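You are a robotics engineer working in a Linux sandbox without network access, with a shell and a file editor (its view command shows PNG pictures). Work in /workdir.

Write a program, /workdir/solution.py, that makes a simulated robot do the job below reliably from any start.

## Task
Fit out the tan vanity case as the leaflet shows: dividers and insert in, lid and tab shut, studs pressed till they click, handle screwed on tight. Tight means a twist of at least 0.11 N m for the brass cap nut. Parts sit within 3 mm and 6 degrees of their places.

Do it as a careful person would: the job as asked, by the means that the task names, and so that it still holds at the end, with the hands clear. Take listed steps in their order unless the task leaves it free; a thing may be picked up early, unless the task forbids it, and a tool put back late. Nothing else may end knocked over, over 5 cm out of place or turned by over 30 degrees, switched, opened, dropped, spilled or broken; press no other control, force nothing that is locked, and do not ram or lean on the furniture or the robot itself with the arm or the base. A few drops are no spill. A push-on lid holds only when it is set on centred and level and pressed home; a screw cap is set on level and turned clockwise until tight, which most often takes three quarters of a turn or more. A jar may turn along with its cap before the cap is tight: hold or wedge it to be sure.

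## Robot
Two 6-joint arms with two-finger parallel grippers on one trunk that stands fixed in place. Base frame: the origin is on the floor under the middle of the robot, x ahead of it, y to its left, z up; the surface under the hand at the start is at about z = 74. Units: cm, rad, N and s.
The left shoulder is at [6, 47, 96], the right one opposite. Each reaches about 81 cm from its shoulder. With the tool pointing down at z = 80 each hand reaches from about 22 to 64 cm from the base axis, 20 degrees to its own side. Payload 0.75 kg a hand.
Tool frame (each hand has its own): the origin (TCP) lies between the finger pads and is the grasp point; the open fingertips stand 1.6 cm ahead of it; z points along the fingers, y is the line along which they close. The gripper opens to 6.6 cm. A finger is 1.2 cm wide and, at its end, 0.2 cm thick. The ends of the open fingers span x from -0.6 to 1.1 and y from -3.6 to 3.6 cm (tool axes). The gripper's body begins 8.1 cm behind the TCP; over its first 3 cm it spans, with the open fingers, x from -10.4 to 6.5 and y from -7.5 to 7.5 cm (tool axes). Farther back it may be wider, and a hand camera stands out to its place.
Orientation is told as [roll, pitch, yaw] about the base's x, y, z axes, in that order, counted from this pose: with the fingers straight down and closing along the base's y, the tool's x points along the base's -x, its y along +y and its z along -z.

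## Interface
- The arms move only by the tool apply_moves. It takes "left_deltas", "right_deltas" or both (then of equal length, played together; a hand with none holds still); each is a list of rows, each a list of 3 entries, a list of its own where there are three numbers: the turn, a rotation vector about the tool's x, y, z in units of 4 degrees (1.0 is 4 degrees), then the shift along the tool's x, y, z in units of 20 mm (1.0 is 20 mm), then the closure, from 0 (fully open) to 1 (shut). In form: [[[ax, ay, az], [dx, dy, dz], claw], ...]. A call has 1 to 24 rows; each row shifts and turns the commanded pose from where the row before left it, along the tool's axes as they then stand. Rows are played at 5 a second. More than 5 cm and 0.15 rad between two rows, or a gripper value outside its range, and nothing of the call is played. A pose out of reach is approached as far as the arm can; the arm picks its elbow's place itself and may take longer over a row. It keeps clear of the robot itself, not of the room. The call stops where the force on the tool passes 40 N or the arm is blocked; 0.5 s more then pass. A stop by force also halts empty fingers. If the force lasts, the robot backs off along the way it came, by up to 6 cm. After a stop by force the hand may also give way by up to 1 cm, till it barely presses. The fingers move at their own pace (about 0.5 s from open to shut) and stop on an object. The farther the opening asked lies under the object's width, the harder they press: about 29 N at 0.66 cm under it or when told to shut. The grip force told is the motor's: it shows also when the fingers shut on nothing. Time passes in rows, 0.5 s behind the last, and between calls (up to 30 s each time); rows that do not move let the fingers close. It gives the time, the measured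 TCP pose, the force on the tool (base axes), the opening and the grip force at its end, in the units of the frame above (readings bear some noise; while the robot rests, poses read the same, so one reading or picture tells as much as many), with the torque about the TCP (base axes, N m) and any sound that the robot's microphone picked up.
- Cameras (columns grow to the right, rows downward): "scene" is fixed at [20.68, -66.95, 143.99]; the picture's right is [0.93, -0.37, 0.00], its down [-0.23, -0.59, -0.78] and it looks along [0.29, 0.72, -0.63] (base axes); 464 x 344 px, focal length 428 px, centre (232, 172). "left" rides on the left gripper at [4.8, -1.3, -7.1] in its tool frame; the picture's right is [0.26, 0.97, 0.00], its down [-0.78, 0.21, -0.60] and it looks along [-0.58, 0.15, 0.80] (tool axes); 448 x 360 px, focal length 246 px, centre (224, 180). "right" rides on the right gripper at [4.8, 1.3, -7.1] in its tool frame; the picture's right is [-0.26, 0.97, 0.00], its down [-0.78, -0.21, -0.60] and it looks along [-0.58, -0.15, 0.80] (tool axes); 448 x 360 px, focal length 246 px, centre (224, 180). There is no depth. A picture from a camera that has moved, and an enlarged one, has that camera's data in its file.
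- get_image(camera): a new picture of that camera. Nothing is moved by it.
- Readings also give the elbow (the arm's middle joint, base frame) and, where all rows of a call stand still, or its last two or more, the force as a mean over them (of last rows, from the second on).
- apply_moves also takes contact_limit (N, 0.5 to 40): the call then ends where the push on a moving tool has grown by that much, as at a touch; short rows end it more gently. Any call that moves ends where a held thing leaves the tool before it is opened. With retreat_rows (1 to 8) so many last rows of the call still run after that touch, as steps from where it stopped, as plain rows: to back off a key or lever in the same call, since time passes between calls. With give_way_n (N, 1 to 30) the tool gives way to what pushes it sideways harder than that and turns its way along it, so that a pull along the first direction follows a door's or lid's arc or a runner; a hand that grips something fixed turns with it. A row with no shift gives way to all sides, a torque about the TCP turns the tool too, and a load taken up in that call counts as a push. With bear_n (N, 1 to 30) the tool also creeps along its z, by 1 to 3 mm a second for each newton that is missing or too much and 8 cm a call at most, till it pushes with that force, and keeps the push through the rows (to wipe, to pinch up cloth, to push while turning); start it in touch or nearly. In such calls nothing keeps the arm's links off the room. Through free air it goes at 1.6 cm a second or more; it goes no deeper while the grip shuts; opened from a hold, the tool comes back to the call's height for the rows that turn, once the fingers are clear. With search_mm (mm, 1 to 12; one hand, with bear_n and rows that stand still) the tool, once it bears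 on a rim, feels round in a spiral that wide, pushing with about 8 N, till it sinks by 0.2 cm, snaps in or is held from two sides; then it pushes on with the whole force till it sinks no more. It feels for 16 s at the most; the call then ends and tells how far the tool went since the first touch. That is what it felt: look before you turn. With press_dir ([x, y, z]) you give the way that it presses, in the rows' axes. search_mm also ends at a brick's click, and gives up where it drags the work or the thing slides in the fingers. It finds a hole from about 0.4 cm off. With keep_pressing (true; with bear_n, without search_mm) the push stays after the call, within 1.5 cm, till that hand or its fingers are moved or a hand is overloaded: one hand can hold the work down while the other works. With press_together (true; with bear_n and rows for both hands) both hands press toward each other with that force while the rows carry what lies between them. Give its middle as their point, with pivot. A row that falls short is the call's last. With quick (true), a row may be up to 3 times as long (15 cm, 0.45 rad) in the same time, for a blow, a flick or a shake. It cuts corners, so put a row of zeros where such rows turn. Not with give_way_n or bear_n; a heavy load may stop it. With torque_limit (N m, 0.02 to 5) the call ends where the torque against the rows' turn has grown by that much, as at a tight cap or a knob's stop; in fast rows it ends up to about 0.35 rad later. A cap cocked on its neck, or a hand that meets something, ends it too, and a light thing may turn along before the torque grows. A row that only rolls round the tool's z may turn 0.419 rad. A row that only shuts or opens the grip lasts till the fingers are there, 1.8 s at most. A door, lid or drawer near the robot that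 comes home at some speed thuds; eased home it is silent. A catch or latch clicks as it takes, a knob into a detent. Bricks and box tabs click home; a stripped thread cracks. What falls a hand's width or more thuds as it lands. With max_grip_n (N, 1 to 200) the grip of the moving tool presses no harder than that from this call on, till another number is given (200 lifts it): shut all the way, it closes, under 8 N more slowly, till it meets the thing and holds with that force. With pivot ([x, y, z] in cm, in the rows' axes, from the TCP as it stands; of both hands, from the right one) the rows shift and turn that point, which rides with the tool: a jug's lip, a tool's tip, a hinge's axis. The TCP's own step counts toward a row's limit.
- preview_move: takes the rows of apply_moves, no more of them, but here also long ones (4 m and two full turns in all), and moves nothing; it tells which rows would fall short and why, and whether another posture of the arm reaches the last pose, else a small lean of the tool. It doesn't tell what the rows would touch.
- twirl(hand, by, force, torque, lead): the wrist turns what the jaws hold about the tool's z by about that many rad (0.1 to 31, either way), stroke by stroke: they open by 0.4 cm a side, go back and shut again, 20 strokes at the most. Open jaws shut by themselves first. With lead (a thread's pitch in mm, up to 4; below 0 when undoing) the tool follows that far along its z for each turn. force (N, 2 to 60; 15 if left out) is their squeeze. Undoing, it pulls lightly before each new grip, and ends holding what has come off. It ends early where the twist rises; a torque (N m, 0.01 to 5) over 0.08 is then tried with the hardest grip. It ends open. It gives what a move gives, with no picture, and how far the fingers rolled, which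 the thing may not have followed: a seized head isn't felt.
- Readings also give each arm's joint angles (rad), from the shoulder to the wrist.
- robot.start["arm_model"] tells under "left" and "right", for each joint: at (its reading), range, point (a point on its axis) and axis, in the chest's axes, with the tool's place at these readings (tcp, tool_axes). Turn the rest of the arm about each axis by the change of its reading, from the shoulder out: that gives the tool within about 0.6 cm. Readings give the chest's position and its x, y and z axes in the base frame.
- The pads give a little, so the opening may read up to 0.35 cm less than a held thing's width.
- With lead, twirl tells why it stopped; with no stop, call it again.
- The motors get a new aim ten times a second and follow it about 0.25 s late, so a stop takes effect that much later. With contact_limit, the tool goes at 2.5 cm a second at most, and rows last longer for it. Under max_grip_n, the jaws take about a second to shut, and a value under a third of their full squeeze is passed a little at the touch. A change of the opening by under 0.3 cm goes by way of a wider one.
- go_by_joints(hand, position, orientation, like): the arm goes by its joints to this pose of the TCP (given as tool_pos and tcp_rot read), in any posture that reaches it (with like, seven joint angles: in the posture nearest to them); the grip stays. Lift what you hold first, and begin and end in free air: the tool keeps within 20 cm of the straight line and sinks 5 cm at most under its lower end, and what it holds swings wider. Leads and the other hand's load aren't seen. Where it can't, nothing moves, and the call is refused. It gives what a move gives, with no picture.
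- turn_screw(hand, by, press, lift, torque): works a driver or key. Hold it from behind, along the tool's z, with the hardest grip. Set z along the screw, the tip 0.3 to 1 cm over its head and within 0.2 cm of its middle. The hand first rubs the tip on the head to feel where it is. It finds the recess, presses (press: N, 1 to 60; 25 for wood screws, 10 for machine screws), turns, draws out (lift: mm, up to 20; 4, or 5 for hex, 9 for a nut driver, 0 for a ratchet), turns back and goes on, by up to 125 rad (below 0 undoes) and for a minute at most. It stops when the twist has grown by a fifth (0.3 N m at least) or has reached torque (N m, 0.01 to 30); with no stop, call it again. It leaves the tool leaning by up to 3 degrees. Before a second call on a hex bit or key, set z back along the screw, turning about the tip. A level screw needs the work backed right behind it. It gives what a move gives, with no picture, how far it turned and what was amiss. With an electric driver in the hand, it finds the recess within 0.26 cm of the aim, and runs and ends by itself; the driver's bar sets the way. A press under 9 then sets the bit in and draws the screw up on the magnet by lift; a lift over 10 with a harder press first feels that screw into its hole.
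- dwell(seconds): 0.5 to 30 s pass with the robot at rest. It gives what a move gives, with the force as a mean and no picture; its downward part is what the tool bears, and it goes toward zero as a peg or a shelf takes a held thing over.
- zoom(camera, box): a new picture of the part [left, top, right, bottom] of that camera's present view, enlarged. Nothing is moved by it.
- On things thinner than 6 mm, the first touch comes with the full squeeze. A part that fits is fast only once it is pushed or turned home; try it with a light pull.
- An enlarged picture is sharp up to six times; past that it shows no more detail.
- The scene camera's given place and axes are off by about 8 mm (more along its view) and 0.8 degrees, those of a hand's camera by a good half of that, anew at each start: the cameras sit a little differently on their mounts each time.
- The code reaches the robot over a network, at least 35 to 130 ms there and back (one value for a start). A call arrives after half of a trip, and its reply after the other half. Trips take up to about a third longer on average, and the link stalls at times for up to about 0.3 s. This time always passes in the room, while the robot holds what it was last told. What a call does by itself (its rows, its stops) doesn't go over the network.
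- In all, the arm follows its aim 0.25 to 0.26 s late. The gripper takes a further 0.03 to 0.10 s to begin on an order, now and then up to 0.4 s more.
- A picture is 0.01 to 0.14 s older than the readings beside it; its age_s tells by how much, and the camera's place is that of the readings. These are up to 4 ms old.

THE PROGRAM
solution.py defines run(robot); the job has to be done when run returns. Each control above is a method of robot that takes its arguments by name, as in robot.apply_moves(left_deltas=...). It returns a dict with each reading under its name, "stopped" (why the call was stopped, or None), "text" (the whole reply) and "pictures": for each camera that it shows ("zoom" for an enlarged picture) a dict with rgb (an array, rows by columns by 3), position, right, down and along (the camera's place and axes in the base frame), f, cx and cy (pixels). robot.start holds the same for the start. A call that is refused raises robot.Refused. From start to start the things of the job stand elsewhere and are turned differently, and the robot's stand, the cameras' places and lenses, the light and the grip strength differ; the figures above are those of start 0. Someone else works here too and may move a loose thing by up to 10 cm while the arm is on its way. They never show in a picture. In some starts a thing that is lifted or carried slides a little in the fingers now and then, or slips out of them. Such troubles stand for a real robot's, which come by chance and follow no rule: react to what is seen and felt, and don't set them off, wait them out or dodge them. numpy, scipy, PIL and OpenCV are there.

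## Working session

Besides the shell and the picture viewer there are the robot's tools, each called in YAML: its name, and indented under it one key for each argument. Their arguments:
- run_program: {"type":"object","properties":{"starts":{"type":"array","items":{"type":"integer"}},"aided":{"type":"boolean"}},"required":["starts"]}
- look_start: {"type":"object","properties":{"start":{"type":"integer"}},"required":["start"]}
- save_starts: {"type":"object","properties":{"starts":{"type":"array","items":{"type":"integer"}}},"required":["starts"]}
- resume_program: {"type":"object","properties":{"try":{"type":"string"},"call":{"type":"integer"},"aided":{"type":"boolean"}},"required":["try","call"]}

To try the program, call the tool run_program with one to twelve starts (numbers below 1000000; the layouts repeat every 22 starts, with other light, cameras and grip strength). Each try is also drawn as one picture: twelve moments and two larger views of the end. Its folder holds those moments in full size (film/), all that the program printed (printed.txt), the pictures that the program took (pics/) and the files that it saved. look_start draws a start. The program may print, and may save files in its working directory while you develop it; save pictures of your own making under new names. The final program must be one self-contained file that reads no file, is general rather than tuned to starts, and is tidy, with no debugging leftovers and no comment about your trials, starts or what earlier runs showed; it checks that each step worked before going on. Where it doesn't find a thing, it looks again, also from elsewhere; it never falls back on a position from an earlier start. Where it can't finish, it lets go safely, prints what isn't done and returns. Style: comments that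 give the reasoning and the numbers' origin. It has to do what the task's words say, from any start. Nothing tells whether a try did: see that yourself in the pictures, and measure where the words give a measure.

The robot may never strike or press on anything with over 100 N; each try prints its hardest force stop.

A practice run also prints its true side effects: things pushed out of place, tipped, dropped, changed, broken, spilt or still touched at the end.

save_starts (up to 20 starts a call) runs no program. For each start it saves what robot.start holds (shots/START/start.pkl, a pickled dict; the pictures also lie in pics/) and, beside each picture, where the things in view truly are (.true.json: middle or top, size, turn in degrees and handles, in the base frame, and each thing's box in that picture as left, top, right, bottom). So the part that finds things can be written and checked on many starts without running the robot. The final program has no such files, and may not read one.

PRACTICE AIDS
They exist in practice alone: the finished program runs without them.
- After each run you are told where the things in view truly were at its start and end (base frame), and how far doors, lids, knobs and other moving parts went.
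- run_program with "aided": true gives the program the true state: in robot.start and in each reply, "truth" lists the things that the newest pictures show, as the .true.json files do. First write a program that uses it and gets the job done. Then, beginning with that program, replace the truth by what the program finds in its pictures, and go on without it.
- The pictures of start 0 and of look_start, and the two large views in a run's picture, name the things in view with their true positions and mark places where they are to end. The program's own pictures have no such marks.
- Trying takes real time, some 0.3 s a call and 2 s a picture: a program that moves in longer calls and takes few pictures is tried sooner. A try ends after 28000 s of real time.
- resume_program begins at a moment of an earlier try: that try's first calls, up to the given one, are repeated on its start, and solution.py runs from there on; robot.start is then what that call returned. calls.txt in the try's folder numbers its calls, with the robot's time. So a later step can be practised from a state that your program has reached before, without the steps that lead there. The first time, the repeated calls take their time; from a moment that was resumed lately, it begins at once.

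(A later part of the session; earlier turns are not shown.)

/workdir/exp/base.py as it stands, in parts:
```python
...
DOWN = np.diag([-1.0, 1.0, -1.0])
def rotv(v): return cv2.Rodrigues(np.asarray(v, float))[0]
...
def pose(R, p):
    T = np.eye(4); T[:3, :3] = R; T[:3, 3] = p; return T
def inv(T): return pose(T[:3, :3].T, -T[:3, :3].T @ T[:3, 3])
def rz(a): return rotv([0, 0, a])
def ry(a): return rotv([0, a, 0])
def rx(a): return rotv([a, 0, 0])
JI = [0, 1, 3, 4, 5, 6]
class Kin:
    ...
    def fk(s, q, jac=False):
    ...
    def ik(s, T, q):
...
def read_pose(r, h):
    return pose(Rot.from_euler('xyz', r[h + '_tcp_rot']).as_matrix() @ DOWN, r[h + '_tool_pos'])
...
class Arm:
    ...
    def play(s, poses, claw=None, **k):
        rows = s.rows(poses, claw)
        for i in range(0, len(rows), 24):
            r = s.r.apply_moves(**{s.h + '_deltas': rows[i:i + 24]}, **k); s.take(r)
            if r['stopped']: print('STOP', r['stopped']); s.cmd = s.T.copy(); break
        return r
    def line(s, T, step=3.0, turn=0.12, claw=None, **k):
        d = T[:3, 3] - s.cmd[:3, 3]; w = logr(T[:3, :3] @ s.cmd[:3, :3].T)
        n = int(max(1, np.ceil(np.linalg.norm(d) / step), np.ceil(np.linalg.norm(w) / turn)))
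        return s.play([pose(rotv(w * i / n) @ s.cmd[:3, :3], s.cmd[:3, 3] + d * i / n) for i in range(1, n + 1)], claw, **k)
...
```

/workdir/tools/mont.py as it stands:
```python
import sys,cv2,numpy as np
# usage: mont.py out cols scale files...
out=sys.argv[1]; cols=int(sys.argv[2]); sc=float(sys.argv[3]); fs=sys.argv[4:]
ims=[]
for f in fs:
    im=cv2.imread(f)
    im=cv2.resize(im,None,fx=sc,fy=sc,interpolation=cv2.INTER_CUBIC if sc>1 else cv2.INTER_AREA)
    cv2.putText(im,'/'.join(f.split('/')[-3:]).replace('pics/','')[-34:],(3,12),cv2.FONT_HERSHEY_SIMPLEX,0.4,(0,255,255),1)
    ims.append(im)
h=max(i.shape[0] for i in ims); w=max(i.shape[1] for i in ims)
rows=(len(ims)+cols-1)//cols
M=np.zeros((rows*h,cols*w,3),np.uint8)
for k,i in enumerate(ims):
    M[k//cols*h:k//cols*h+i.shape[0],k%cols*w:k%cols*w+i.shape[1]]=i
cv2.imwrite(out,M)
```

View /workdir/tmp/m.png

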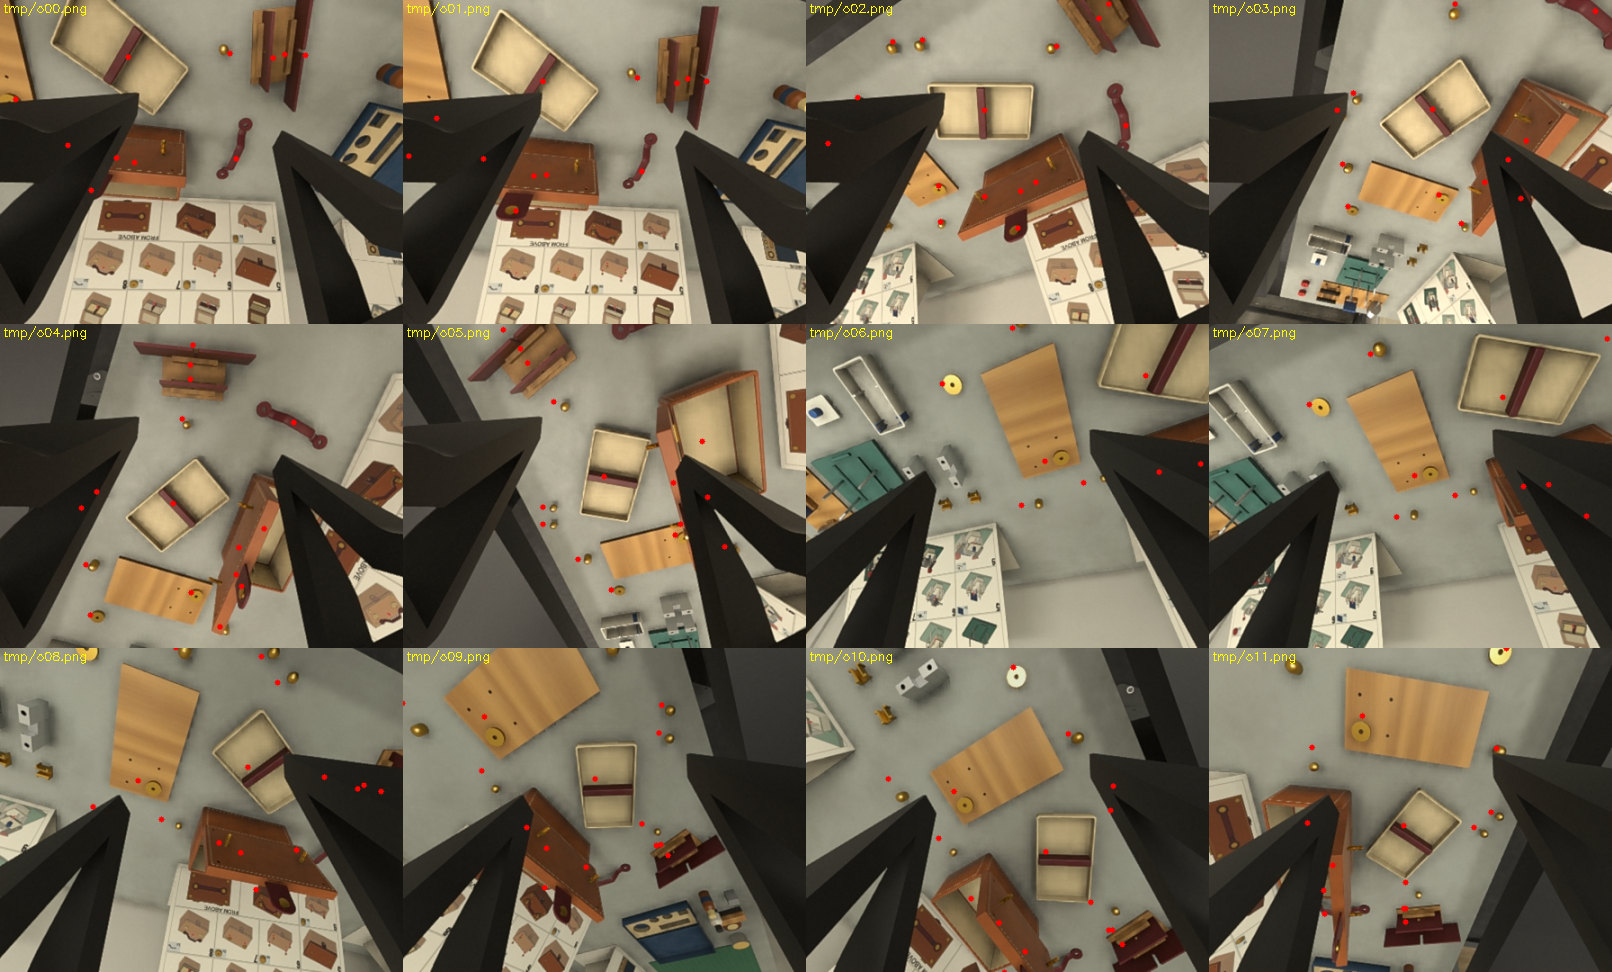

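```bash
cd /workdir; cat > exp/sfm.py <<'E'
import sys; sys.path.insert(0,'exp')
from base import *
import glob,json,itertools
from scipy.optimize import least_squares
from scipy.sparse import lil_matrix
import scipy.ndimage as ndi
np.set_printoptions(precision=2,suppress=True,linewidth=200)
def load(d):
    log=pickle.load(open(d+'/log.pkl','rb')); st=log[0][2]
    K={h:Kin(st['arm_model'][h]) for h in('left','right')}
    fs=sorted(f for f in glob.glob(d+'/pics/*.png') if not f.split('/')[-1].startswith('000'))
    V=[];last=st;i=0;prev={h:np.array(st[h+'_joint angles'])[JI] for h in K}
    for n,k,r in log[1:]:
        if 'time' in r: last=r
        if r['pictures']:
            f=fs[i]; i+=1
            h=k['camera']
            if h=='scene': continue
            p=list(r['pictures'].values())[0]
            u,_,v=np.linalg.svd(np.c_[p['right'],p['down'],p['along']])
            q=np.array(last[h+'_joint angles'])[JI]
            V.append(dict(h=h,file=f,im=cv2.imread(f),C=pose(u@v,p['position']),T=read_pose(last,h),q=q,dq=q-prev[h],f=p['f'],c=np.array([p['cx'],p['cy']]),last=last)); prev[h]=q
    M={}
    for h in K:
        Ms=[inv(v['T'])@v['C'] for v in V if v['h']==h]
        if not Ms: continue
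        m=np.mean(Ms,0); u,_,v=np.linalg.svd(m[:3,:3]); M[h]=pose(u@v,m[:3,3])
    for v in V: v['q']=K[v['h']].ik(v['C']@inv(M[v['h']]),v['q'])
    return log,K,M,V
def tracks(V):
    sift=cv2.SIFT_create(contrastThreshold=0.02,enable_precise_upscale=True)
    for h in('left','right'):
        ims=[v['im'].max(2) for v in V if v['h']==h]
        mask=~ndi.binary_dilation(np.percentile(ims,90,axis=0)<80,iterations=6)
        for v in V:
            if v['h']!=h: continue
            kp,de=sift.detectAndCompute(cv2.cvtColor(v['im'],cv2.COLOR_BGR2GRAY),mask.astype(np.uint8))
            v['uv']=np.array([k.pt for k in kp])+0.5; v['de']=np.sqrt(de/de.sum(1,keepdims=True))
            r=np.c_[(v['uv']-v['c'])/v['f'],np.ones(len(kp))]; v['n']=r[:,:2]; r=r@v['C'][:3,:3].T; v['ray']=r/np.linalg.norm(r,axis=1)[:,None]
    par={}
    def find(a):
        while par.setdefault(a,a)!=a: a=par[a]
        return a
    for i,j in itertools.combinations(range(len(V)),2):
        a,b=V[i],V[j]; D=np.sqrt(np.maximum(2-2*a['de']@b['de'].T,0))
        o=np.argsort(D,1)[:,:2]; ii=np.arange(len(D)); ok=(D[ii,o[:,0]]<0.8*D[ii,o[:,1]])&(D.argmin(0)[o[:,0]]==ii)
        ii=ii[ok]; jj=o[ok,0]
        t=b['C'][:3,3]-a['C'][:3,3]; t/=np.linalg.norm(t)
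        ok=np.abs(np.cross(a['ray'][ii],b['ray'][jj])@t)<0.12; ii,jj=ii[ok],jj[ok]
        if len(ii)<12: continue
        E,m=cv2.findEssentialMat(a['n'][ii],b['n'][jj],np.eye(3),cv2.RANSAC,0.999,1/246)
        if m is None or m.sum()<11: continue
        for x,y in zip(ii[m[:,0]>0],jj[m[:,0]>0]): par[find((i,x))]=find((j,y))
    G={}
    for a in list(par): G.setdefault(find(a),[]).append(a)
    return [g for g in G.values() if len(g)>=3 and len({a for a,b in g})==len(g)]
if __name__=='__main__':
  for d in sys.argv[1:]:
    log,K,M,V=load(d); G=tracks(V)
    vi=np.array([a for g in G for a,b in g]); pi=np.array([k for k,g in enumerate(G) for _ in g]); n=np.array([V[a]['n'][b] for g in G for a,b in g])
    print(len(G),len(vi),np.bincount(vi)); 
    with np.printoptions(precision=4): print(M)
    pickle.dump((K,M,[{k:v[k] for k in('h','C','q','dq','T','file')} for v in V],vi,pi,n,log[0][2]['truth']),open('tmp/sfm_'+d.split('/')[-1]+'.pkl','wb'))
E
time python3 exp/sfm.py runs/004_start3 runs/004_start5
```

```text
638 2830 [154 135 122  54  53  11  79  74  74  50  31  74 113  77  78  53  45  69 108 171 124  86  65  21  86  64  80  39  36  84 129 101  80  41  83  86]
{'left': array([[ 0.257 , -0.7758, -0.5763,  4.8034],
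       [ 0.9664,  0.2061,  0.1535, -1.2906],
       [-0.0003, -0.5964,  0.8027, -7.042 ],
       [ 0.    ,  0.    ,  0.    ,  1.    ]]), 'right': array([[-0.2554, -0.7759, -0.5768,  4.7737],
       [ 0.9668, -0.205 , -0.1524,  1.2717],
       [ 0.    , -0.5966,  0.8025, -7.0257],
       [ 0.    ,  0.    ,  0.    ,  1.    ]])}
686 3005 [149 134 170  85  73  10  99  70  83  56  59  98 142  91 106  80  51 101 100 121 140  58  52  23  76  76  84  50  48  51 137  61  76  39  70  86]
{'left': array([[ 0.2561, -0.7756, -0.577 ,  4.7948],
       [ 0.9667,  0.2054,  0.1529, -1.2556],
       [-0.0001, -0.5969,  0.8023, -7.0363],
       [ 0.    ,  0.    ,  0.    ,  1.    ]]), 'right': array([[-0.2562, -0.7756, -0.5769,  4.8168],
       [ 0.9666, -0.2056, -0.1529,  1.2879],
       [-0.    , -0.5968,  0.8024, -7.037 ],
       [ 0.    ,  0.    ,  0.    ,  1.    ]])}
real	0m13.961s
user	0m25.620s
sys	0m0.359s
```

```bash
cd /workdir; cat > exp/ba.py <<'E'
import sys; sys.path.insert(0,'exp')
from sfm import *
def tri(Cs,vi,pi,n):
    r=np.einsum('nij,nj->ni',Cs[vi,:3,:3],np.c_[n,np.ones(len(n))]); r/=np.linalg.norm(r,axis=1)[:,None]
    P=np.eye(3)-r[:,:,None]*r[:,None,:]; A=np.zeros((pi.max()+1,3,3)); b=np.zeros((pi.max()+1,3))
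    np.add.at(A,pi,P); np.add.at(b,pi,np.einsum('nij,nj->ni',P,Cs[vi,:3,3]))
    return np.linalg.solve(A+1e-9*np.eye(3),b[...,None])[...,0]
def skew(v):
    S=np.zeros(v.shape[:-1]+(3,3)); S[...,0,1]=-v[...,2];S[...,0,2]=v[...,1];S[...,1,0]=v[...,2];S[...,1,2]=-v[...,0];S[...,2,0]=-v[...,1];S[...,2,1]=v[...,0]; return S
def ba(fun,x,sig,vi,pi,n,X=None,Xp=None,scales=(20,10,5,3,2,1,1,0.7,0.7,0.7,0.7,0.7)):
    if X is None: X=tri(fun(x),vi,pi,n)
    N=len(X); nv=vi.max()+1
    for sc in scales:
        Cs=fun(x); nv=len(Cs)
        G=np.zeros((nv,6,len(x)))
        Ci=np.linalg.inv(Cs)
        for k in range(len(x)):
            x2=x.copy(); x2[k]+=1e-5; D=Ci@fun(x2); G[:,:,k]=np.c_[D[:,:3,3],D[:,2,1],D[:,0,2],D[:,1,0]]/1e-5
        G=G.reshape(nv*6,-1)
        Y=np.einsum('nji,nj->ni',Cs[vi,:3,:3],X[pi]-Cs[vi,:3,3]); bad=Y[:,2]<5; Y[bad,2]=5
        r=(Y[:,:2]/Y[:,2:]-n)*246
        Jp=np.zeros((len(n),2,3)); Jp[:,0,0]=Jp[:,1,1]=1/Y[:,2]; Jp[:,:,2]=-Y[:,:2]/Y[:,2:]**2; Jp*=246
        w=1/(1+(r**2).sum(1)/sc**2)/max(sc/2,0.4)**2*~bad
        JX=Jp@Cs[vi,:3,:3].transpose(0,2,1); JC=np.concatenate([-Jp,Jp@skew(Y)],2)
        U=np.zeros((nv,6,6)); np.add.at(U,vi,w[:,None,None]*JC.transpose(0,2,1)@JC)
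        Vv=np.zeros((N,3,3))+1e-3*np.eye(3); np.add.at(Vv,pi,w[:,None,None]*JX.transpose(0,2,1)@JX)
        W=np.zeros((N,nv,6,3)); W[pi,vi]=w[:,None,None]*JC.transpose(0,2,1)@JX; W=W.reshape(N,nv*6,3)
        gc=np.zeros((nv,6)); np.add.at(gc,vi,w[:,None]*np.einsum('nij,ni->nj',JC,r))
        gx=np.zeros((N,3)); np.add.at(gx,pi,w[:,None]*np.einsum('nij,ni->nj',JX,r))
        if Xp:
            for k,p in Xp.items(): Vv[k]+=np.eye(3)/0.05**2; gx[k]+=(X[k]-p)/0.05**2
        Vi=np.linalg.inv(Vv); WV=W@Vi
        import scipy.linalg as sl
        S=sl.block_diag(*U)-np.tensordot(WV,W,([0,2],[0,2])); g=gc.ravel()-np.einsum('nij,nj->i',WV,gx)
        dx=-np.linalg.solve(G.T@S@G+np.diag(1/sig**2),G.T@g+x/sig**2)
        X=X-np.einsum('nij,nj->ni',Vi,gx+np.einsum('nij,i->nj',W,G@dx)); x=x+dx
    e=np.linalg.norm(r,axis=1); print('median px',np.median(e),'inl',(e<1.5).mean())
    return x,X,e
def brass(im):
    f=cv2.GaussianBlur(im,(0,0),0.7).astype(float)+1
    g=np.median(f[(f.min(2)>70)],0); f=f/g
    y=(f[...,1]-f[...,0])/(f[...,1]+f[...,0]); m=(y>0.16)&(f[...,2]>0.2)
    m=ndi.binary_fill_holes(m); lab,k=ndi.label(m); out=[]
    for i in range(1,k+1):
        ys,xs=np.nonzero(lab==i)
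        if 15<len(ys)<900 and len(ys)>0.6*(np.ptp(xs)+1)*(np.ptp(ys)+1) and xs.min()>0 and ys.min()>0 and xs.max()<447: out.append([xs.mean()+0.5,ys.mean()+0.5])
    return np.array(out).reshape(-1,2)
if __name__=='__main__':
  for d in sys.argv[1:]:
    K,M,V,vi,pi,n,tr=pickle.load(open('tmp/sfm_'+d+'.pkl','rb'))
    C0=np.array([v['C'] for v in V])
    def free(x):
        x=x.reshape(-1,6); D=np.tile(np.eye(4),(len(x),1,1)); D[:,:3,:3]=Rot.from_rotvec(x[:,3:]).as_matrix(); D[:,:3,3]=x[:,:3]; return C0@D
    sig=np.tile([1,1,1,.05,.05,.05],len(V))
    x,X,e=ba(free,np.zeros(len(sig)),sig,vi,pi,n)
    B=[brass(cv2.imread(v['file'])) for v in V]
    N=len(X);base=(vi,pi,n)
    for rad in(12,3):
        vi,pi,n=base; Cs=free(x); Xp={}; X=X[:N]
        for t in tr:
            if not t['name'].startswith('brass'): continue
            k=len(X); X=np.vstack([X,t['centre']]); Xp[k]=np.array(t['centre'])+[0,0,0.3*('stud' in t['name'])]
            for i,C in enumerate(Cs):
                y=(X[k]-C[:3,3])@C[:3,:3]
                if y[2]<1 or not len(B[i]): continue
                dd=np.linalg.norm(B[i]-(y[:2]/y[2]*246.3+[224,180]),axis=1)
                if dd.min()<rad: vi=np.r_[vi,i];pi=np.r_[pi,k];n=np.vstack([n,(B[i][dd.argmin()]-[224,180])/246.3])
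        x,X,e=ba(free,x,sig,vi,pi,n,X,Xp); print('brass',len(e[pi>=N]),np.median(e[pi>=N]))
    Cs=free(x)
    pickle.dump((K,M,V,vi,pi,n,X,Xp,Cs),open('tmp/ba_'+d+'.pkl','wb'))
    for v,C in zip(V,Cs):
        h=v['h']; q=K[h].ik(C@inv(M[h]),v['q'])
        if d.endswith('3'): print(h[0],v['q'],np.sign(v['dq']).astype(int),np.round((q-v['q'])*1000),(C@inv(M[h])-v['C']@inv(M[h]))[:3,3])
E
time python3 exp/ba.py 004_start3 004_start5
```

```text
median px 0.29410859833597386 inl 0.819434628975265
median px 0.29291703868306324 inl 0.8268646641916976
brass 133 0.25388249829755194
median px 0.29185073360330255 inl 0.8277608915906788
brass 131 0.2496975865226975
l [0.99 0.3  1.26 0.   1.6  0.99] [ 1 -1 -1  1  1  1] [-10.  20. -61.  -4.  68. -32.] [0.41 0.31 0.97]
l [ 1.    0.3   1.26 -0.    1.6   0.3 ] [ 1 -1  0 -1  1 -1] [ -9.  10. -44.   2.  56. -30.] [0.18 0.36 0.87]
l [ 1.    0.3   1.26 -0.    1.6  -0.4 ] [ 0  0  0  0 -1 -1] [-11.   5. -40.  11.  62. -31.] [0.01 0.52 0.99]
l [ 0.91  0.47  1.   -0.17  1.97 -0.53] [-1  1 -1 -1  1 -1] [ -9.  21. -68.   7.  72. -33.] [-0.01  0.23  1.12]
l [ 0.83  0.44  1.05 -0.17  1.72 -1.29] [-1 -1  1  1 -1 -1] [-16.  22. -69.  14.  85. -44.] [0.03 0.59 1.02]
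l [ 0.69  0.56  0.82  0.    1.76 -2.1 ] [-1  1 -1  1  1 -1] [ -14.   45. -113.    7.  117.  -34.] [-0.01  0.72  1.03]
l [ 0.51  0.15  1.56  0.01  1.19 -1.59] [-1 -1  1  1 -1  1] [-14.   6. -37.  16.  73. -40.] [-0.32  0.53  0.66]
l [ 0.4   0.23  1.42  0.11  1.72 -1.17] [-1  1 -1  1  1  1] [-10.  17. -58.  10.  80. -26.] [-0.08  0.26  1.23]
l [ 0.61 -0.18  1.98  0.01  1.35 -0.44] [ 1 -1  1 -1 -1  1] [ -6.   1. -31.   9.  56. -28.] [-0.25  0.18  0.87]
l [ 0.9  -0.15  2.01  0.06  1.43  0.36] [1 1 1 1 1 1] [-10.   4. -32.  -2.  50. -30.] [0.19 0.22 0.89]
l [1.05 0.1  1.67 0.24 1.31 1.  ] [ 1  1 -1  1 -1  1] [ -7.   8. -36. -12.  53. -20.] [0.34 0.3  0.69]
l [1.12 0.52 1.02 0.17 1.58 1.64] [ 1  1 -1 -1  1  1] [-14.  27. -80.  -9.  86. -27.] [0.75 0.48 0.98]
l [ 1.15  0.6   0.82 -0.1   1.58  2.18] [ 1  1 -1 -1 -1  1] [ -14.   43. -110.   -9.  105.  -41.] [0.73 0.6  0.94]
l [ 0.99  0.58  0.93 -0.14  1.29  2.43] [-1 -1  1 -1 -1  1] [-12.  27. -80.  -6.  92. -39.] [0.54 0.76 0.77]
l [ 0.57  0.56  0.94 -0.18  1.38 -0.98] [-1 -1  1 -1  1 -1] [ -9.  28. -79.  20.  90. -40.] [-0.19  0.3   0.67]
l [ 0.33  0.63  0.74  0.01  1.78 -1.93] [-1  1 -1  1  1 -1] [ -8.  38. -99.   8. 105. -26.] [-0.42  0.43  0.94]
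l [ 0.08  0.33  1.36  0.18  1.48 -1.69] [-1 -1  1  1 -1  1] [ -5.  17. -57.   6.  85. -21.] [-0.32  0.12  0.98]
l [ 0.46 -0.3   1.88  0.01  1.56  0.46] [ 1 -1  1 -1  1  1] [ 13.   2. -18.  -5.  29.  -5.] [-0.28 -0.12  0.48]
r [1.   0.27 1.28 0.   1.59 1.  ] [ 1  1 -1 -1  1  1] [ -7.   4.  18. -21.   4.  74.] [ 0.4  -0.74 -0.73]
r [1.   0.28 1.26 0.   1.6  0.3 ] [-1  1 -1  0  1 -1] [ -8.   5.  21. -18.   0.  72.] [ 0.38 -0.7  -0.82]
r [ 1.    0.28  1.26  0.    1.6  -0.4 ] [-1  0  0  0  0 -1] [ -8.   8.  16. -15.   6.  72.] [ 0.35 -0.66 -0.82]
r [ 0.91  0.47  1.   -0.17  1.97 -0.53] [-1  1 -1 -1  1 -1] [-10.  -5.  34. -15.  -3.  78.] [ 0.19 -0.86 -0.54]
r [ 0.83  0.44  1.05 -0.17  1.72 -1.29] [-1 -1  1 -1 -1 -1] [ -9.  16.   1. -13.  16.  74.] [ 0.3  -0.66 -0.71]
r [ 0.69  0.56  0.81 -0.    1.77 -2.1 ] [-1  1 -1  1  1 -1] [  5.   8.   9. -23.  16.  87.] [-0.17 -0.42 -0.66]
r [ 0.51  0.15  1.55  0.01  1.2  -1.59] [-1 -1  1  1 -1  1] [ -3.  30. -15. -10.  21.  73.] [ 0.25 -0.22 -0.91]
r [ 0.41  0.24  1.41  0.11  1.73 -1.17] [-1  1 -1  1  1  1] [  0.   6.  18. -12.   4.  80.] [-0.32 -0.38 -0.69]
r [ 0.61 -0.18  1.97  0.01  1.35 -0.45] [ 1 -1  1 -1 -1  1] [ -4.  16.  10. -14.   1.  78.] [ 0.01 -0.46 -0.77]
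r [ 0.89 -0.16  2.01  0.06  1.43  0.35] [1 1 1 1 1 1] [-12.  10.  17. -20.   1.  66.] [ 0.26 -0.81 -0.71]
r [1.05 0.1  1.67 0.24 1.32 1.  ] [ 1  1 -1  1 -1  1] [ -2.   6.  20. -22.   2.  73.] [ 0.15 -0.71 -0.94]
r [1.12 0.52 1.02 0.17 1.58 1.64] [ 1  1 -1 -1  1  1] [  1.   3.  23. -28.   6.  76.] [ 0.2  -0.71 -0.94]
r [ 1.15  0.6   0.82 -0.1   1.58  2.18] [ 1  1 -1 -1  1  1] [ -4.   7.  15. -26.  11.  78.] [ 0.5  -0.68 -0.82]
r [ 0.99  0.59  0.91 -0.14  1.3   2.43] [-1 -1  1 -1 -1  1] [ -3.  25. -16. -26.  25.  80.] [ 0.52 -0.47 -0.96]
r [ 0.57  0.55  0.95 -0.18  1.38 -0.98] [-1 -1  1 -1  1 -1] [ -7.  31. -30.  -7.  27.  73.] [ 0.4  -0.42 -0.81]
r [ 0.33  0.63  0.72  0.01  1.78 -1.94] [-1  1 -1  1  1 -1] [  3.  23. -21. -16.  33.  85.] [-0.15 -0.24 -0.59]
r [ 0.08  0.33  1.36  0.18  1.49 -1.68] [-1 -1  1  1 -1  1] [ 5. 19. -1. -9. 15. 83.] [-0.25  0.04 -0.81]
r [ 0.46 -0.29  1.87  0.01  1.56  0.45] [ 1 -1  1 -1  1  1] [  4.   4.  33. -21. -17.  85.] [-0.13 -0.42 -1.09]
median px 0.3334231689686728 inl 0.794342762063228
median px 0.32754224850537556 inl 0.7973273942093542
brass 138 0.21309287104382546
median px 0.32773648106957076 inl 0.7976455615653834
brass 138 0.21441273595311666
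real	0m4.462s
user	0m5.792s
sys	0m0.284s
```

```bash
cd /workdir; cat > exp/fitk.py <<'E'
import sys; sys.path.insert(0,'exp')
from ba import *
np.set_printoptions(precision=1,suppress=True,linewidth=200)
def se3(x): return pose(rotv(x[3:]),x[:3])
def grav(k,q):
    T,J=k.fk(q,True); A,P=k.A,k.P
    com=[(P[1]*0.3+P[2]*0.7,0.8,2),(P[2]*.5+P[3]*.5,0.32,3),((P[3]+P[4])/2,0.41,4),(P[4]+T[:3,2]*9,0.7,5)]
    t=np.zeros(6)
    for c,m,n in com: t[:n]+=np.einsum('ij,ij->i',A[:n],np.cross(c-P[:n],[0,0,-9.81*m]))/100
    return t
if __name__=='__main__':
 for d in sys.argv[1:]:
  K,M,V,vi,pi,n,X,Xp,Cs=pickle.load(open('tmp/ba_'+d+'.pkl','rb'))
  for v in V: v['g']=grav(K[v['h']],v['q'])
  for name,sb,sg,sv in(('off+mount',1e-6,1e-6,0),('+sag',1e-6,0.01,0),('+base',1,0.01,0),('+view',1e-6,0.01,0.005),('+view+base',1,0.01,0.005)):
    def fun(x):
        out=[]
        for i,v in enumerate(V):
            h=v['h']; y=x[:24] if h=='left' else x[24:48]
            out.append(pose(np.eye(3),K[h].pt[0])@se3(y[12:18])@pose(np.eye(3),-K[h].pt[0])@K[h].fk(v['q']+y[:6]+y[18:24]*v['g']+(x[48+6*i:54+6*i] if sv else 0))@M[h]@se3(y[6:12]))
        return np.array(out)
    s=np.r_[[0.05]*6,[.3]*3,[.01]*3,[.5*sb]*3,[.01*sb]*3,[sg]*6]; s=np.r_[s,s,[sv]*(6*len(V) if sv else 0)]
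    print(d,name,end=' '); x,X2,e=ba(fun,np.zeros(len(s)),s,vi,pi,n,X.copy(),Xp,scales=(20,5,3,1,0.7,0.7,0.7))
    if name!='off+mount' and name!='+sag':
      for y in(x[:24],x[24:48]): print('   off',y[:6]*1e3,'mount',y[6:9]*10,y[9:12]*1e3,'base',y[12:15]*10,y[15:18]*1e3,'sag',y[18:]*1e3)
    if sv: print('  sd',x[48:].reshape(-1,6).std(0)*1e3, 'corr',[round(np.corrcoef(x[48:].reshape(-1,6)[:,j],np.sign([v['dq'][j] for v in V]))[0,1],2).item() for j in range(6)])
E
time python3 exp/fitk.py 004_start3 004_start5
```

```text
004_start3 off+mount median px 0.41360893249152353 inl 0.8071597433299561
004_start3 +sag median px 0.41148780907023813 inl 0.8115501519756839
004_start3 +base median px 0.33763612021019135 inl 0.8193177980412023
   off [ -0.2 -11.1   4.4  -1.2  40.1 -19.9] mount [-2.7  1.4 -3.3] [-10.   -7.3  -2.6] base [ 7.5 -0.5  3.2] [ 0.7  5.1 -0. ] sag [-0.   0.3 -1.   7.4  5.9 -0. ]
   off [  3.5   6.1  -2.6 -15.7  31.2  80.6] mount [-0.8 -5.2  7.4] [-4.4  2.8  6.6] base [5.6 0.1 0.8] [ 1.3 -7.5  0.1] sag [-0.  -0.2  1.4 -0.3 -2.  -0. ]
004_start3 +view median px 0.3029843003459386 inl 0.8223573117190138
   off [ -7.2   6.6  -7.7  -2.3  46.8 -26.6] mount [-1.7  2.5 -4.5] [-11.   -7.   -2.7] base [ 0. -0.  0.] [0. 0. 0.] sag [ 0.   0.1 -4.3  1.7 -1.9  0. ]
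   off [  3.1   9.   10.7 -23.7  28.2  79.7] mount [-0.9 -3.9  6.1] [-6.   2.6  6.6] base [0. 0. 0.] [-0. -0.  0.] sag [ 0.  -0.5 -4.7 -3.2 -0.9  0. ]
  sd [1.8 1.6 2.3 1.7 1.5 2.2] corr [-0.45, -0.25, 0.02, 0.01, -0.08, -0.05]
004_start3 +view+base median px 0.29935253083731517 inl 0.8237082066869301
   off [ -3.1 -11.4  -7.6  -0.3  43.1 -23.4] mount [-2.   1.4 -3.3] [-10.   -7.6  -3.1] base [ 6.9 -1.8  3.2] [1.7 3.5 0.1] sag [-0.   0.5  1.9  4.  -1.5 -0. ]
   off [  1.6  -3.7  13.8 -17.1  30.   79.2] mount [-0.8 -4.5  6.5] [-4.9  2.2  6.1] base [ 5.1  1.4 -0.5] [-0.4 -1.7  0.1] sag [-0.   0.  -2.1 -0.2  0.2 -0. ]
  sd [0.8 1.  1.4 1.1 1.3 1.3] corr [0.28, -0.32, -0.08, -0.16, -0.1, -0.14]
004_start5 off+mount median px 0.3823626108861986 inl 0.7963728921412663
004_start5 +sag median px 0.3778392979734857 inl 0.7976455615653834
004_start5 +base median px 0.3456537236991357 inl 0.8008272351256761
   off [ 19.2   2.1 -11.1 -70.1 -24.4  16. ] mount [ 0.8 -1.1 -2.5] [-2.   3.2  1.1] base [-5.  -2.7  0.7] [ 0.8  0.7 -0.8] sag [-0.   0.   3.4 -0.1 -4.3 -0. ]
   off [-18.3   8.9  -2.8  59.  -22.1  56.7] mount [ 2.6  1.3 -6.7] [-0.9 -0.9  0.4] base [-3.3 -1.   5.5] [-2.6 -5.4 -0.7] sag [-0.  -0.1  0.9  0.6 -3.3 -0. ]
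004_start5 +view median px 0.3279242410961039 inl 0.799554565701559
   off [ 28.1   1.3   0.6 -68.3 -21.6  24.2] mount [-0.3 -1.4 -3.3] [-2.2  1.7  0.3] base [-0. -0.  0.] [ 0. -0. -0.] sag [-0.   0.4 -0.4  0.2  1.9 -0. ]
   off [-13.8  -5.8  -6.2  54.4  -8.5  61.9] mount [ 3.2  1.5 -7.8] [-1.4 -1.4 -0.2] base [-0.  0.  0.] [-0. -0. -0.] sag [-0.   1.   0.2  0.2 -2.7 -0. ]
  sd [1.5 1.7 1.5 1.5 1.6 1.8] corr [0.15, 0.06, 0.33, -0.14, 0.11, 0.49]
004_start5 +view+base median px 0.32248337212619055 inl 0.799554565701559
   off [ 20.9   1.7   0.2 -66.3 -25.9  18.2] mount [ 0.4 -1.7 -2.6] [-2.9  2.1  0.4] base [-2.7 -1.6  1.9] [ 4.8 -0.4 -0.8] sag [-0.  -0.2  0.8  1.2  0.3 -0. ]
   off [-18.9   5.7  -8.   55.5 -19.4  55.3] mount [ 2.5  0.8 -5.9] [-1.2 -1.6 -0.2] base [-3.3  0.6  5.1] [ 1.  -2.8 -0.8] sag [-0.   0.   2.6  2.  -2.9 -0. ]
  sd [1.2 1.2 1.2 1.5 1.4 1.2] corr [0.03, 0.02, 0.26, -0.3, 0.17, 0.17]
real	0m36.619s
user	0m43.849s
sys	0m0.205s
```

```bash
cd /workdir; cat > exp/cal.py <<'E'
def se3(x): return pose(rotv(x[3:]),x[:3])
CAL={5:{'left':([20.9,1.7,0.2,-66.3,-25.9,18.2],[0.04,-.17,-.26,-2.9e-3,2.1e-3,.4e-3],[-.27,-.16,.19,4.8e-3,-.4e-3,-.8e-3],[0,-.2*5,.8*3.2,0,0,0]),
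 'right':([-18.9,5.7,-8,55.5,-19.4,55.3],[.25,.08,-.59,-1.2e-3,-1.6e-3,-.2e-3],[-.33,.06,.51,1e-3,-2.8e-3,-.8e-3],[0,0,2.6*3.2,0,0,0])}}
class CArm(Arm):
    def __init__(s,robot,h,st):
        super().__init__(robot,h); c=CAL[st][h]
        s.off=(np.array(c[0])+c[3])/1e3
        g=1 if h=='left' else -1
        M=np.array([[.2561*g,-.7756,-.577,4.8],[.9666,.2055*g,.1529*g,-1.272*g],[0,-.5968,.8024,-7.036],[0,0,0,1]])
        s.M=M@se3(c[1]); s.B=pose(np.eye(3),s.k.pt[0])@se3(c[2])@pose(np.eye(3),-s.k.pt[0])
    def true(s,q=None):
        if q is None: q=s.k.ik(s.T,s.q)
        return s.B@s.k.fk(q+s.off)
    def rd(s,T):
        q=s.k.ik(inv(s.B)@T,s.q)
        if q is None: raise Exception('no ik %s'%T[:3,3])
        return s.k.fk(q-s.off)
    def go(s,T,**k): return s.line(s.rd(T),**k)
    def shot(s,P,size):
        C=s.true()@s.M; y=(np.array(P)-C[:3,3])@C[:3,:3]; u=y[:2]/y[2]*246.3+[224,180]; w=max(size/y[2]*246.3/2,38)
        u=np.clip(u,[w,w*.8],[448-w,360-w*.8])
        return s.r.zoom(camera=s.h,box=[int(u[0]-w),int(u[1]-w*.8),int(u[0]+w),int(u[1]+w*.8)])
def TP(x,y,z,yaw=0,pit=0,rol=0): return pose(rz(np.radians(yaw))@ry(np.radians(pit))@rx(np.radians(rol))@DOWN,[x,y,z])
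E
cat > exp/e2.py <<'E'
def main(robot):
    L=CArm(robot,'left',5); R=CArm(robot,'right',5)
    # fingers in own camera
    L.go(TP(25,20,104,0)); R.go(TP(28,-22,100,0))
    for c in (0,0.4,0.75,1):
        L.play([L.cmd],c); robot.get_image(camera='left')
    R.go(TP(26,-10,98,90,-45))
    for yaw,c in((0,0),(0,0.94),(-90,0.94),(-90,0),(90,0.94)):
        L.go(TP(26,10,94,yaw),claw=c); robot.get_image(camera='right'); R.shot([26,10,97],16); R.shot([26,10,93.5],7)
    R.go(TP(28,-25,104,0)); L.go(TP(26,10,100,0),claw=0)
    def visit(A,P,yaws,h,size,pit=0,back=0):
        A.go(pose(A.true()[:3,:3],np.r_[A.true()[:2,3],102]))
        for i,yaw in enumerate(yaws):
            b=-back*rz(np.radians(yaw))[:,0]
            if i==0: A.go(TP(P[0]+b[0],P[1]+b[1],102,yaw,pit))
            A.go(TP(P[0]+b[0],P[1]+b[1],P[2]+h,yaw,pit)); robot.get_image(camera=A.h)
            if size: A.shot(P,size)
    visit(L,[26.4,-3.8,74.8],[0,-60],5,3); visit(L,[26.4,-3.8,74.8],[-60],5,3,-40,4)
    visit(L,[30.7,29.3,75.5],[30,-60],9,0); visit(L,[30.7,29.3,75.5],[30],7,0,-35,6)
    visit(L,[47.2,37.2,77],[0,-90],10,0); visit(L,[47.2,37.2,77],[-90],9,0,-20,7); visit(L,[47.2,37.2,77],[0],9,0,-30,10)
    visit(L,[47,18.1,78],[-96,-186],22,24,10,0);visit(L,[46,18.1,78],[-96],22,24,0,8)
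    L.go(TP(30,30,104,0))
    visit(R,[45.6,-12.4,76],[0,60],5,3);visit(R,[45.6,-12.4,76],[60],5,3,-40,4)
    visit(R,[36.9,-14.5,75.3],[0,60],5,4);visit(R,[36.9,-14.5,75.3],[60],5,4,-40,4)
E
cat exp/base.py exp/cal.py exp/e2.py > solution.py
```

```text
(no output)
```

run_program:
  starts: [5]
  aided: true

```text
start 5: the program ran to its end; ended at 142 s after 111 calls; force stops 0; side effects: none; picture: runs/005_start5/film.png
truly, at the start (base frame, cm): tan vanity case middle [44.9, 18.1, 77.9], turned 84.0 degrees; long divider middle [47.1, 39.4, 76.8], turned 2.0 degrees; short divider middle [47.3, 35.0, 76.8], turned 2.0 degrees; cream jewellery insert middle [30.6, 9.2, 75.3], turned -100.0 degrees; leather handle middle [30.7, 29.3, 75.5], turned -60.0 degrees; brass handle collar middle [58.9, 6.9, 74.3], turned -120.0 degrees; brass handle collar middle [36.9, -14.5, 75.3], turned -136.0 degrees; brass cap nut middle [45.6, -12.4, 76.0], turned -23.0 degrees; brass cap nut middle [59.3, -21.5, 75.0], turned -102.0 degrees; brass corner stud middle [63.3, -13.0, 74.8], turned 66.0 degrees; brass corner stud middle [39.9, -0.3, 74.8], turned 6.0 degrees; brass corner stud middle [26.4, -3.8, 74.8], turned -98.0 degrees; brass corner stud middle [42.5, 5.5, 74.8], turned 170.0 degrees; closing tab middle [35.7, 19.1, 94.7], turned to 85.0 degrees (shut 0.0, open 100.0); vanity case lid middle [37.4, 19.0, 87.1], turned to 102.0 degrees (shut 0.0, open 102.0); divider stand middle [47.2, 37.2, 75.0], turned -88.0 degrees
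truly, at the end (base frame, cm): tan vanity case middle [43.5, 18.4, 77.9], turned 92.0 degrees; long divider middle [47.1, 39.4, 76.8], turned 2.0 degrees; cream jewellery insert middle [30.6, 9.2, 75.3], turned -100.0 degrees; leather handle middle [30.7, 29.3, 75.5], turned -60.0 degrees; brass handle collar middle [58.9, 6.9, 74.3], turned -120.0 degrees; brass handle collar middle [36.9, -14.5, 75.3], turned -136.0 degrees; brass cap nut middle [45.6, -12.4, 76.0], turned -23.0 degrees; brass cap nut middle [59.3, -21.5, 75.0], turned -102.0 degrees; brass corner stud middle [63.3, -13.0, 74.8], turned 66.0 degrees; brass corner stud middle [39.9, -0.3, 74.8], turned 6.0 degrees; brass corner stud middle [26.4, -3.8, 74.8], turned -98.0 degrees; brass corner stud middle [42.5, 5.5, 74.8], turned 170.0 degrees; roller cheek middle [43.5, -28.5, 76.3], turned -90.0 degrees; fittings board middle [46.0, -10.2, 74.5], turned -84.0 degrees; white paint trough middle [28.7, -34.5, 75.5], turned -90.0 degrees; roller cheek middle [43.5, -35.5, 76.3], turned -90.0 degrees
truly, parts that move: closing tab turns from 0 (shut) to 100 (open) degrees: 85 at the start, 85 to 100 on the way, 100 at the end; vanity case lid turns from 0 (shut) to 102 (open) degrees: 102 at the start, 102 to 102 on the way, 102 at the end
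```

```bash
cd /workdir; d=$(ls -d runs/* | tail -1); ls $d/pics/*.png | wc -l;  python3 tools/mont.py tmp/m.png 5 0.8 $(ls $d/pics/*.png | sed -n 4,22p)
```

```text
53
```

View /workdir/tmp/m.png

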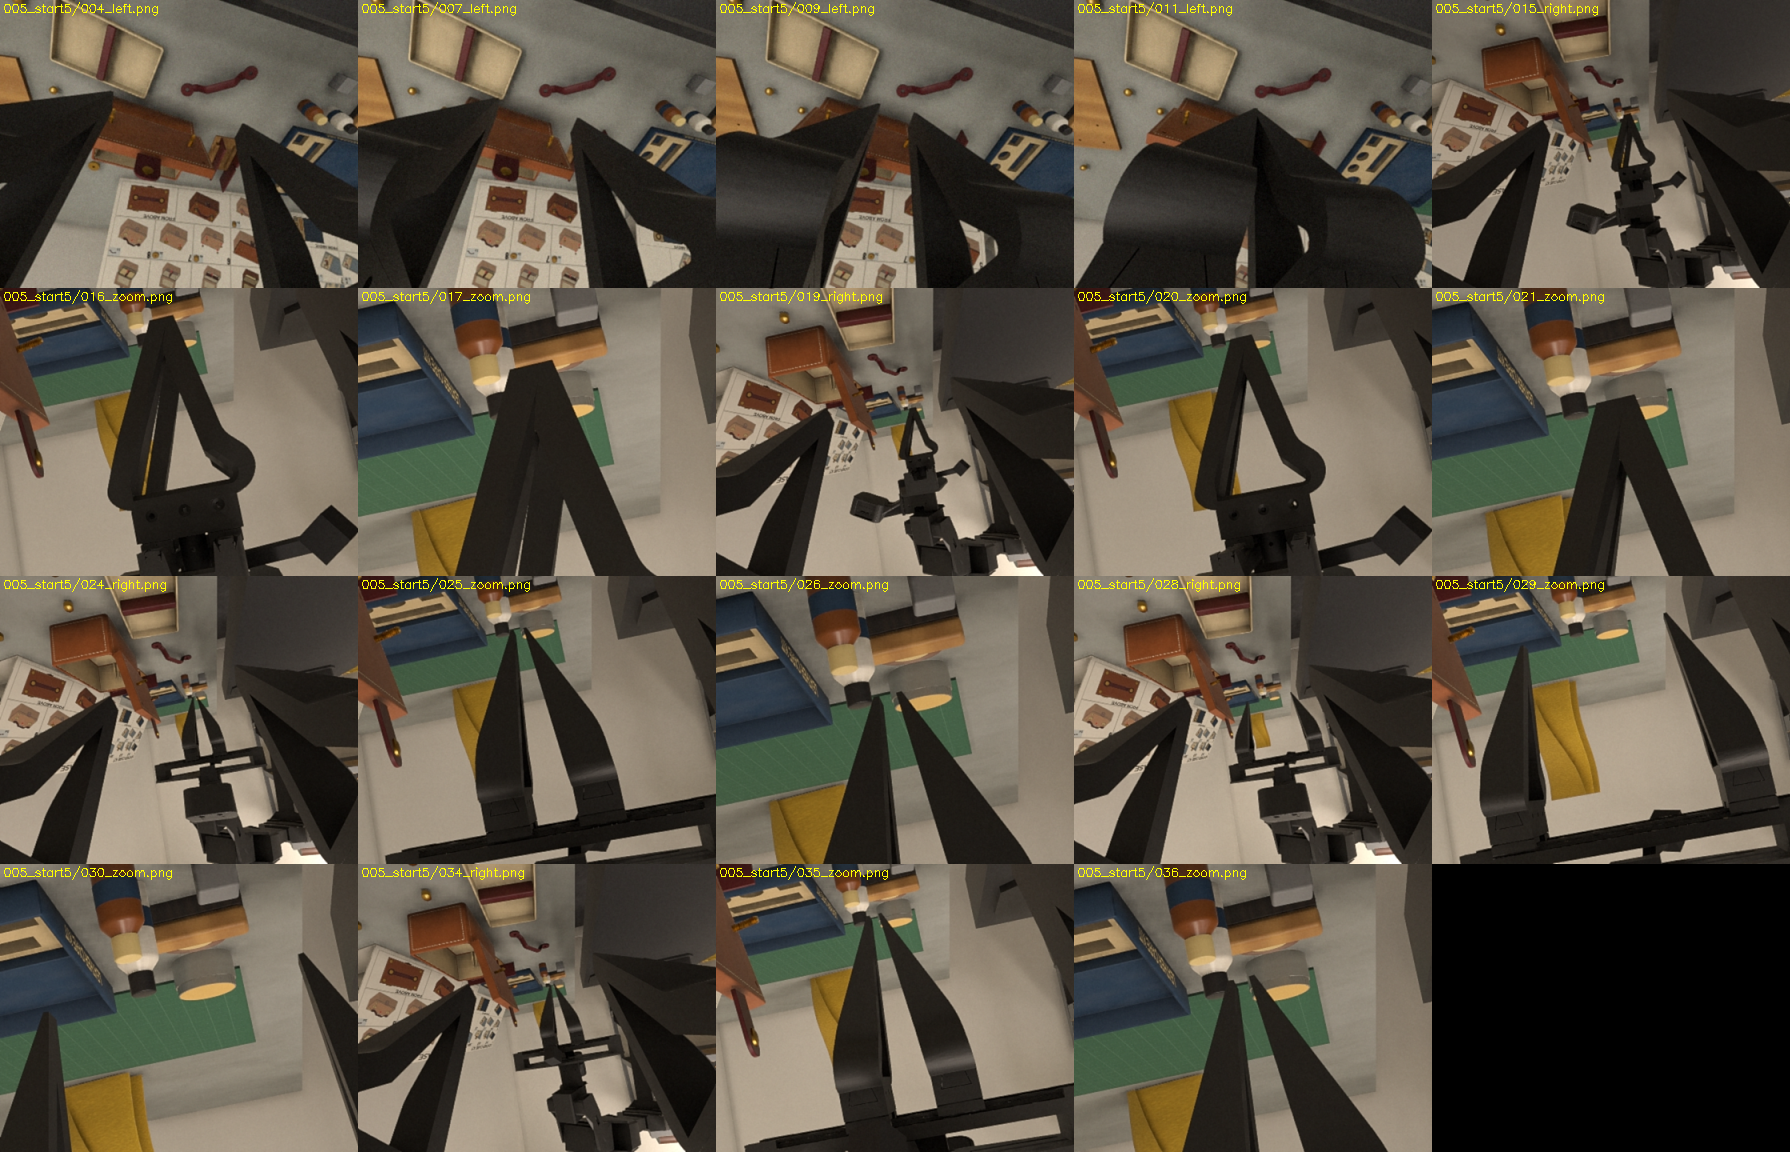

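```bash
cd /workdir; d=$(ls -d runs/* | tail -1);  python3 tools/mont.py tmp/m.png 5 0.8 $(ls $d/pics/*.png | sed -n 23,41p); python3 tools/mont.py tmp/m2.png 4 0.8 $(ls $d/pics/*.png | sed -n '42p;43p;45p;47p;48p;49p;51p;53p')
```

```text
(no output)
```

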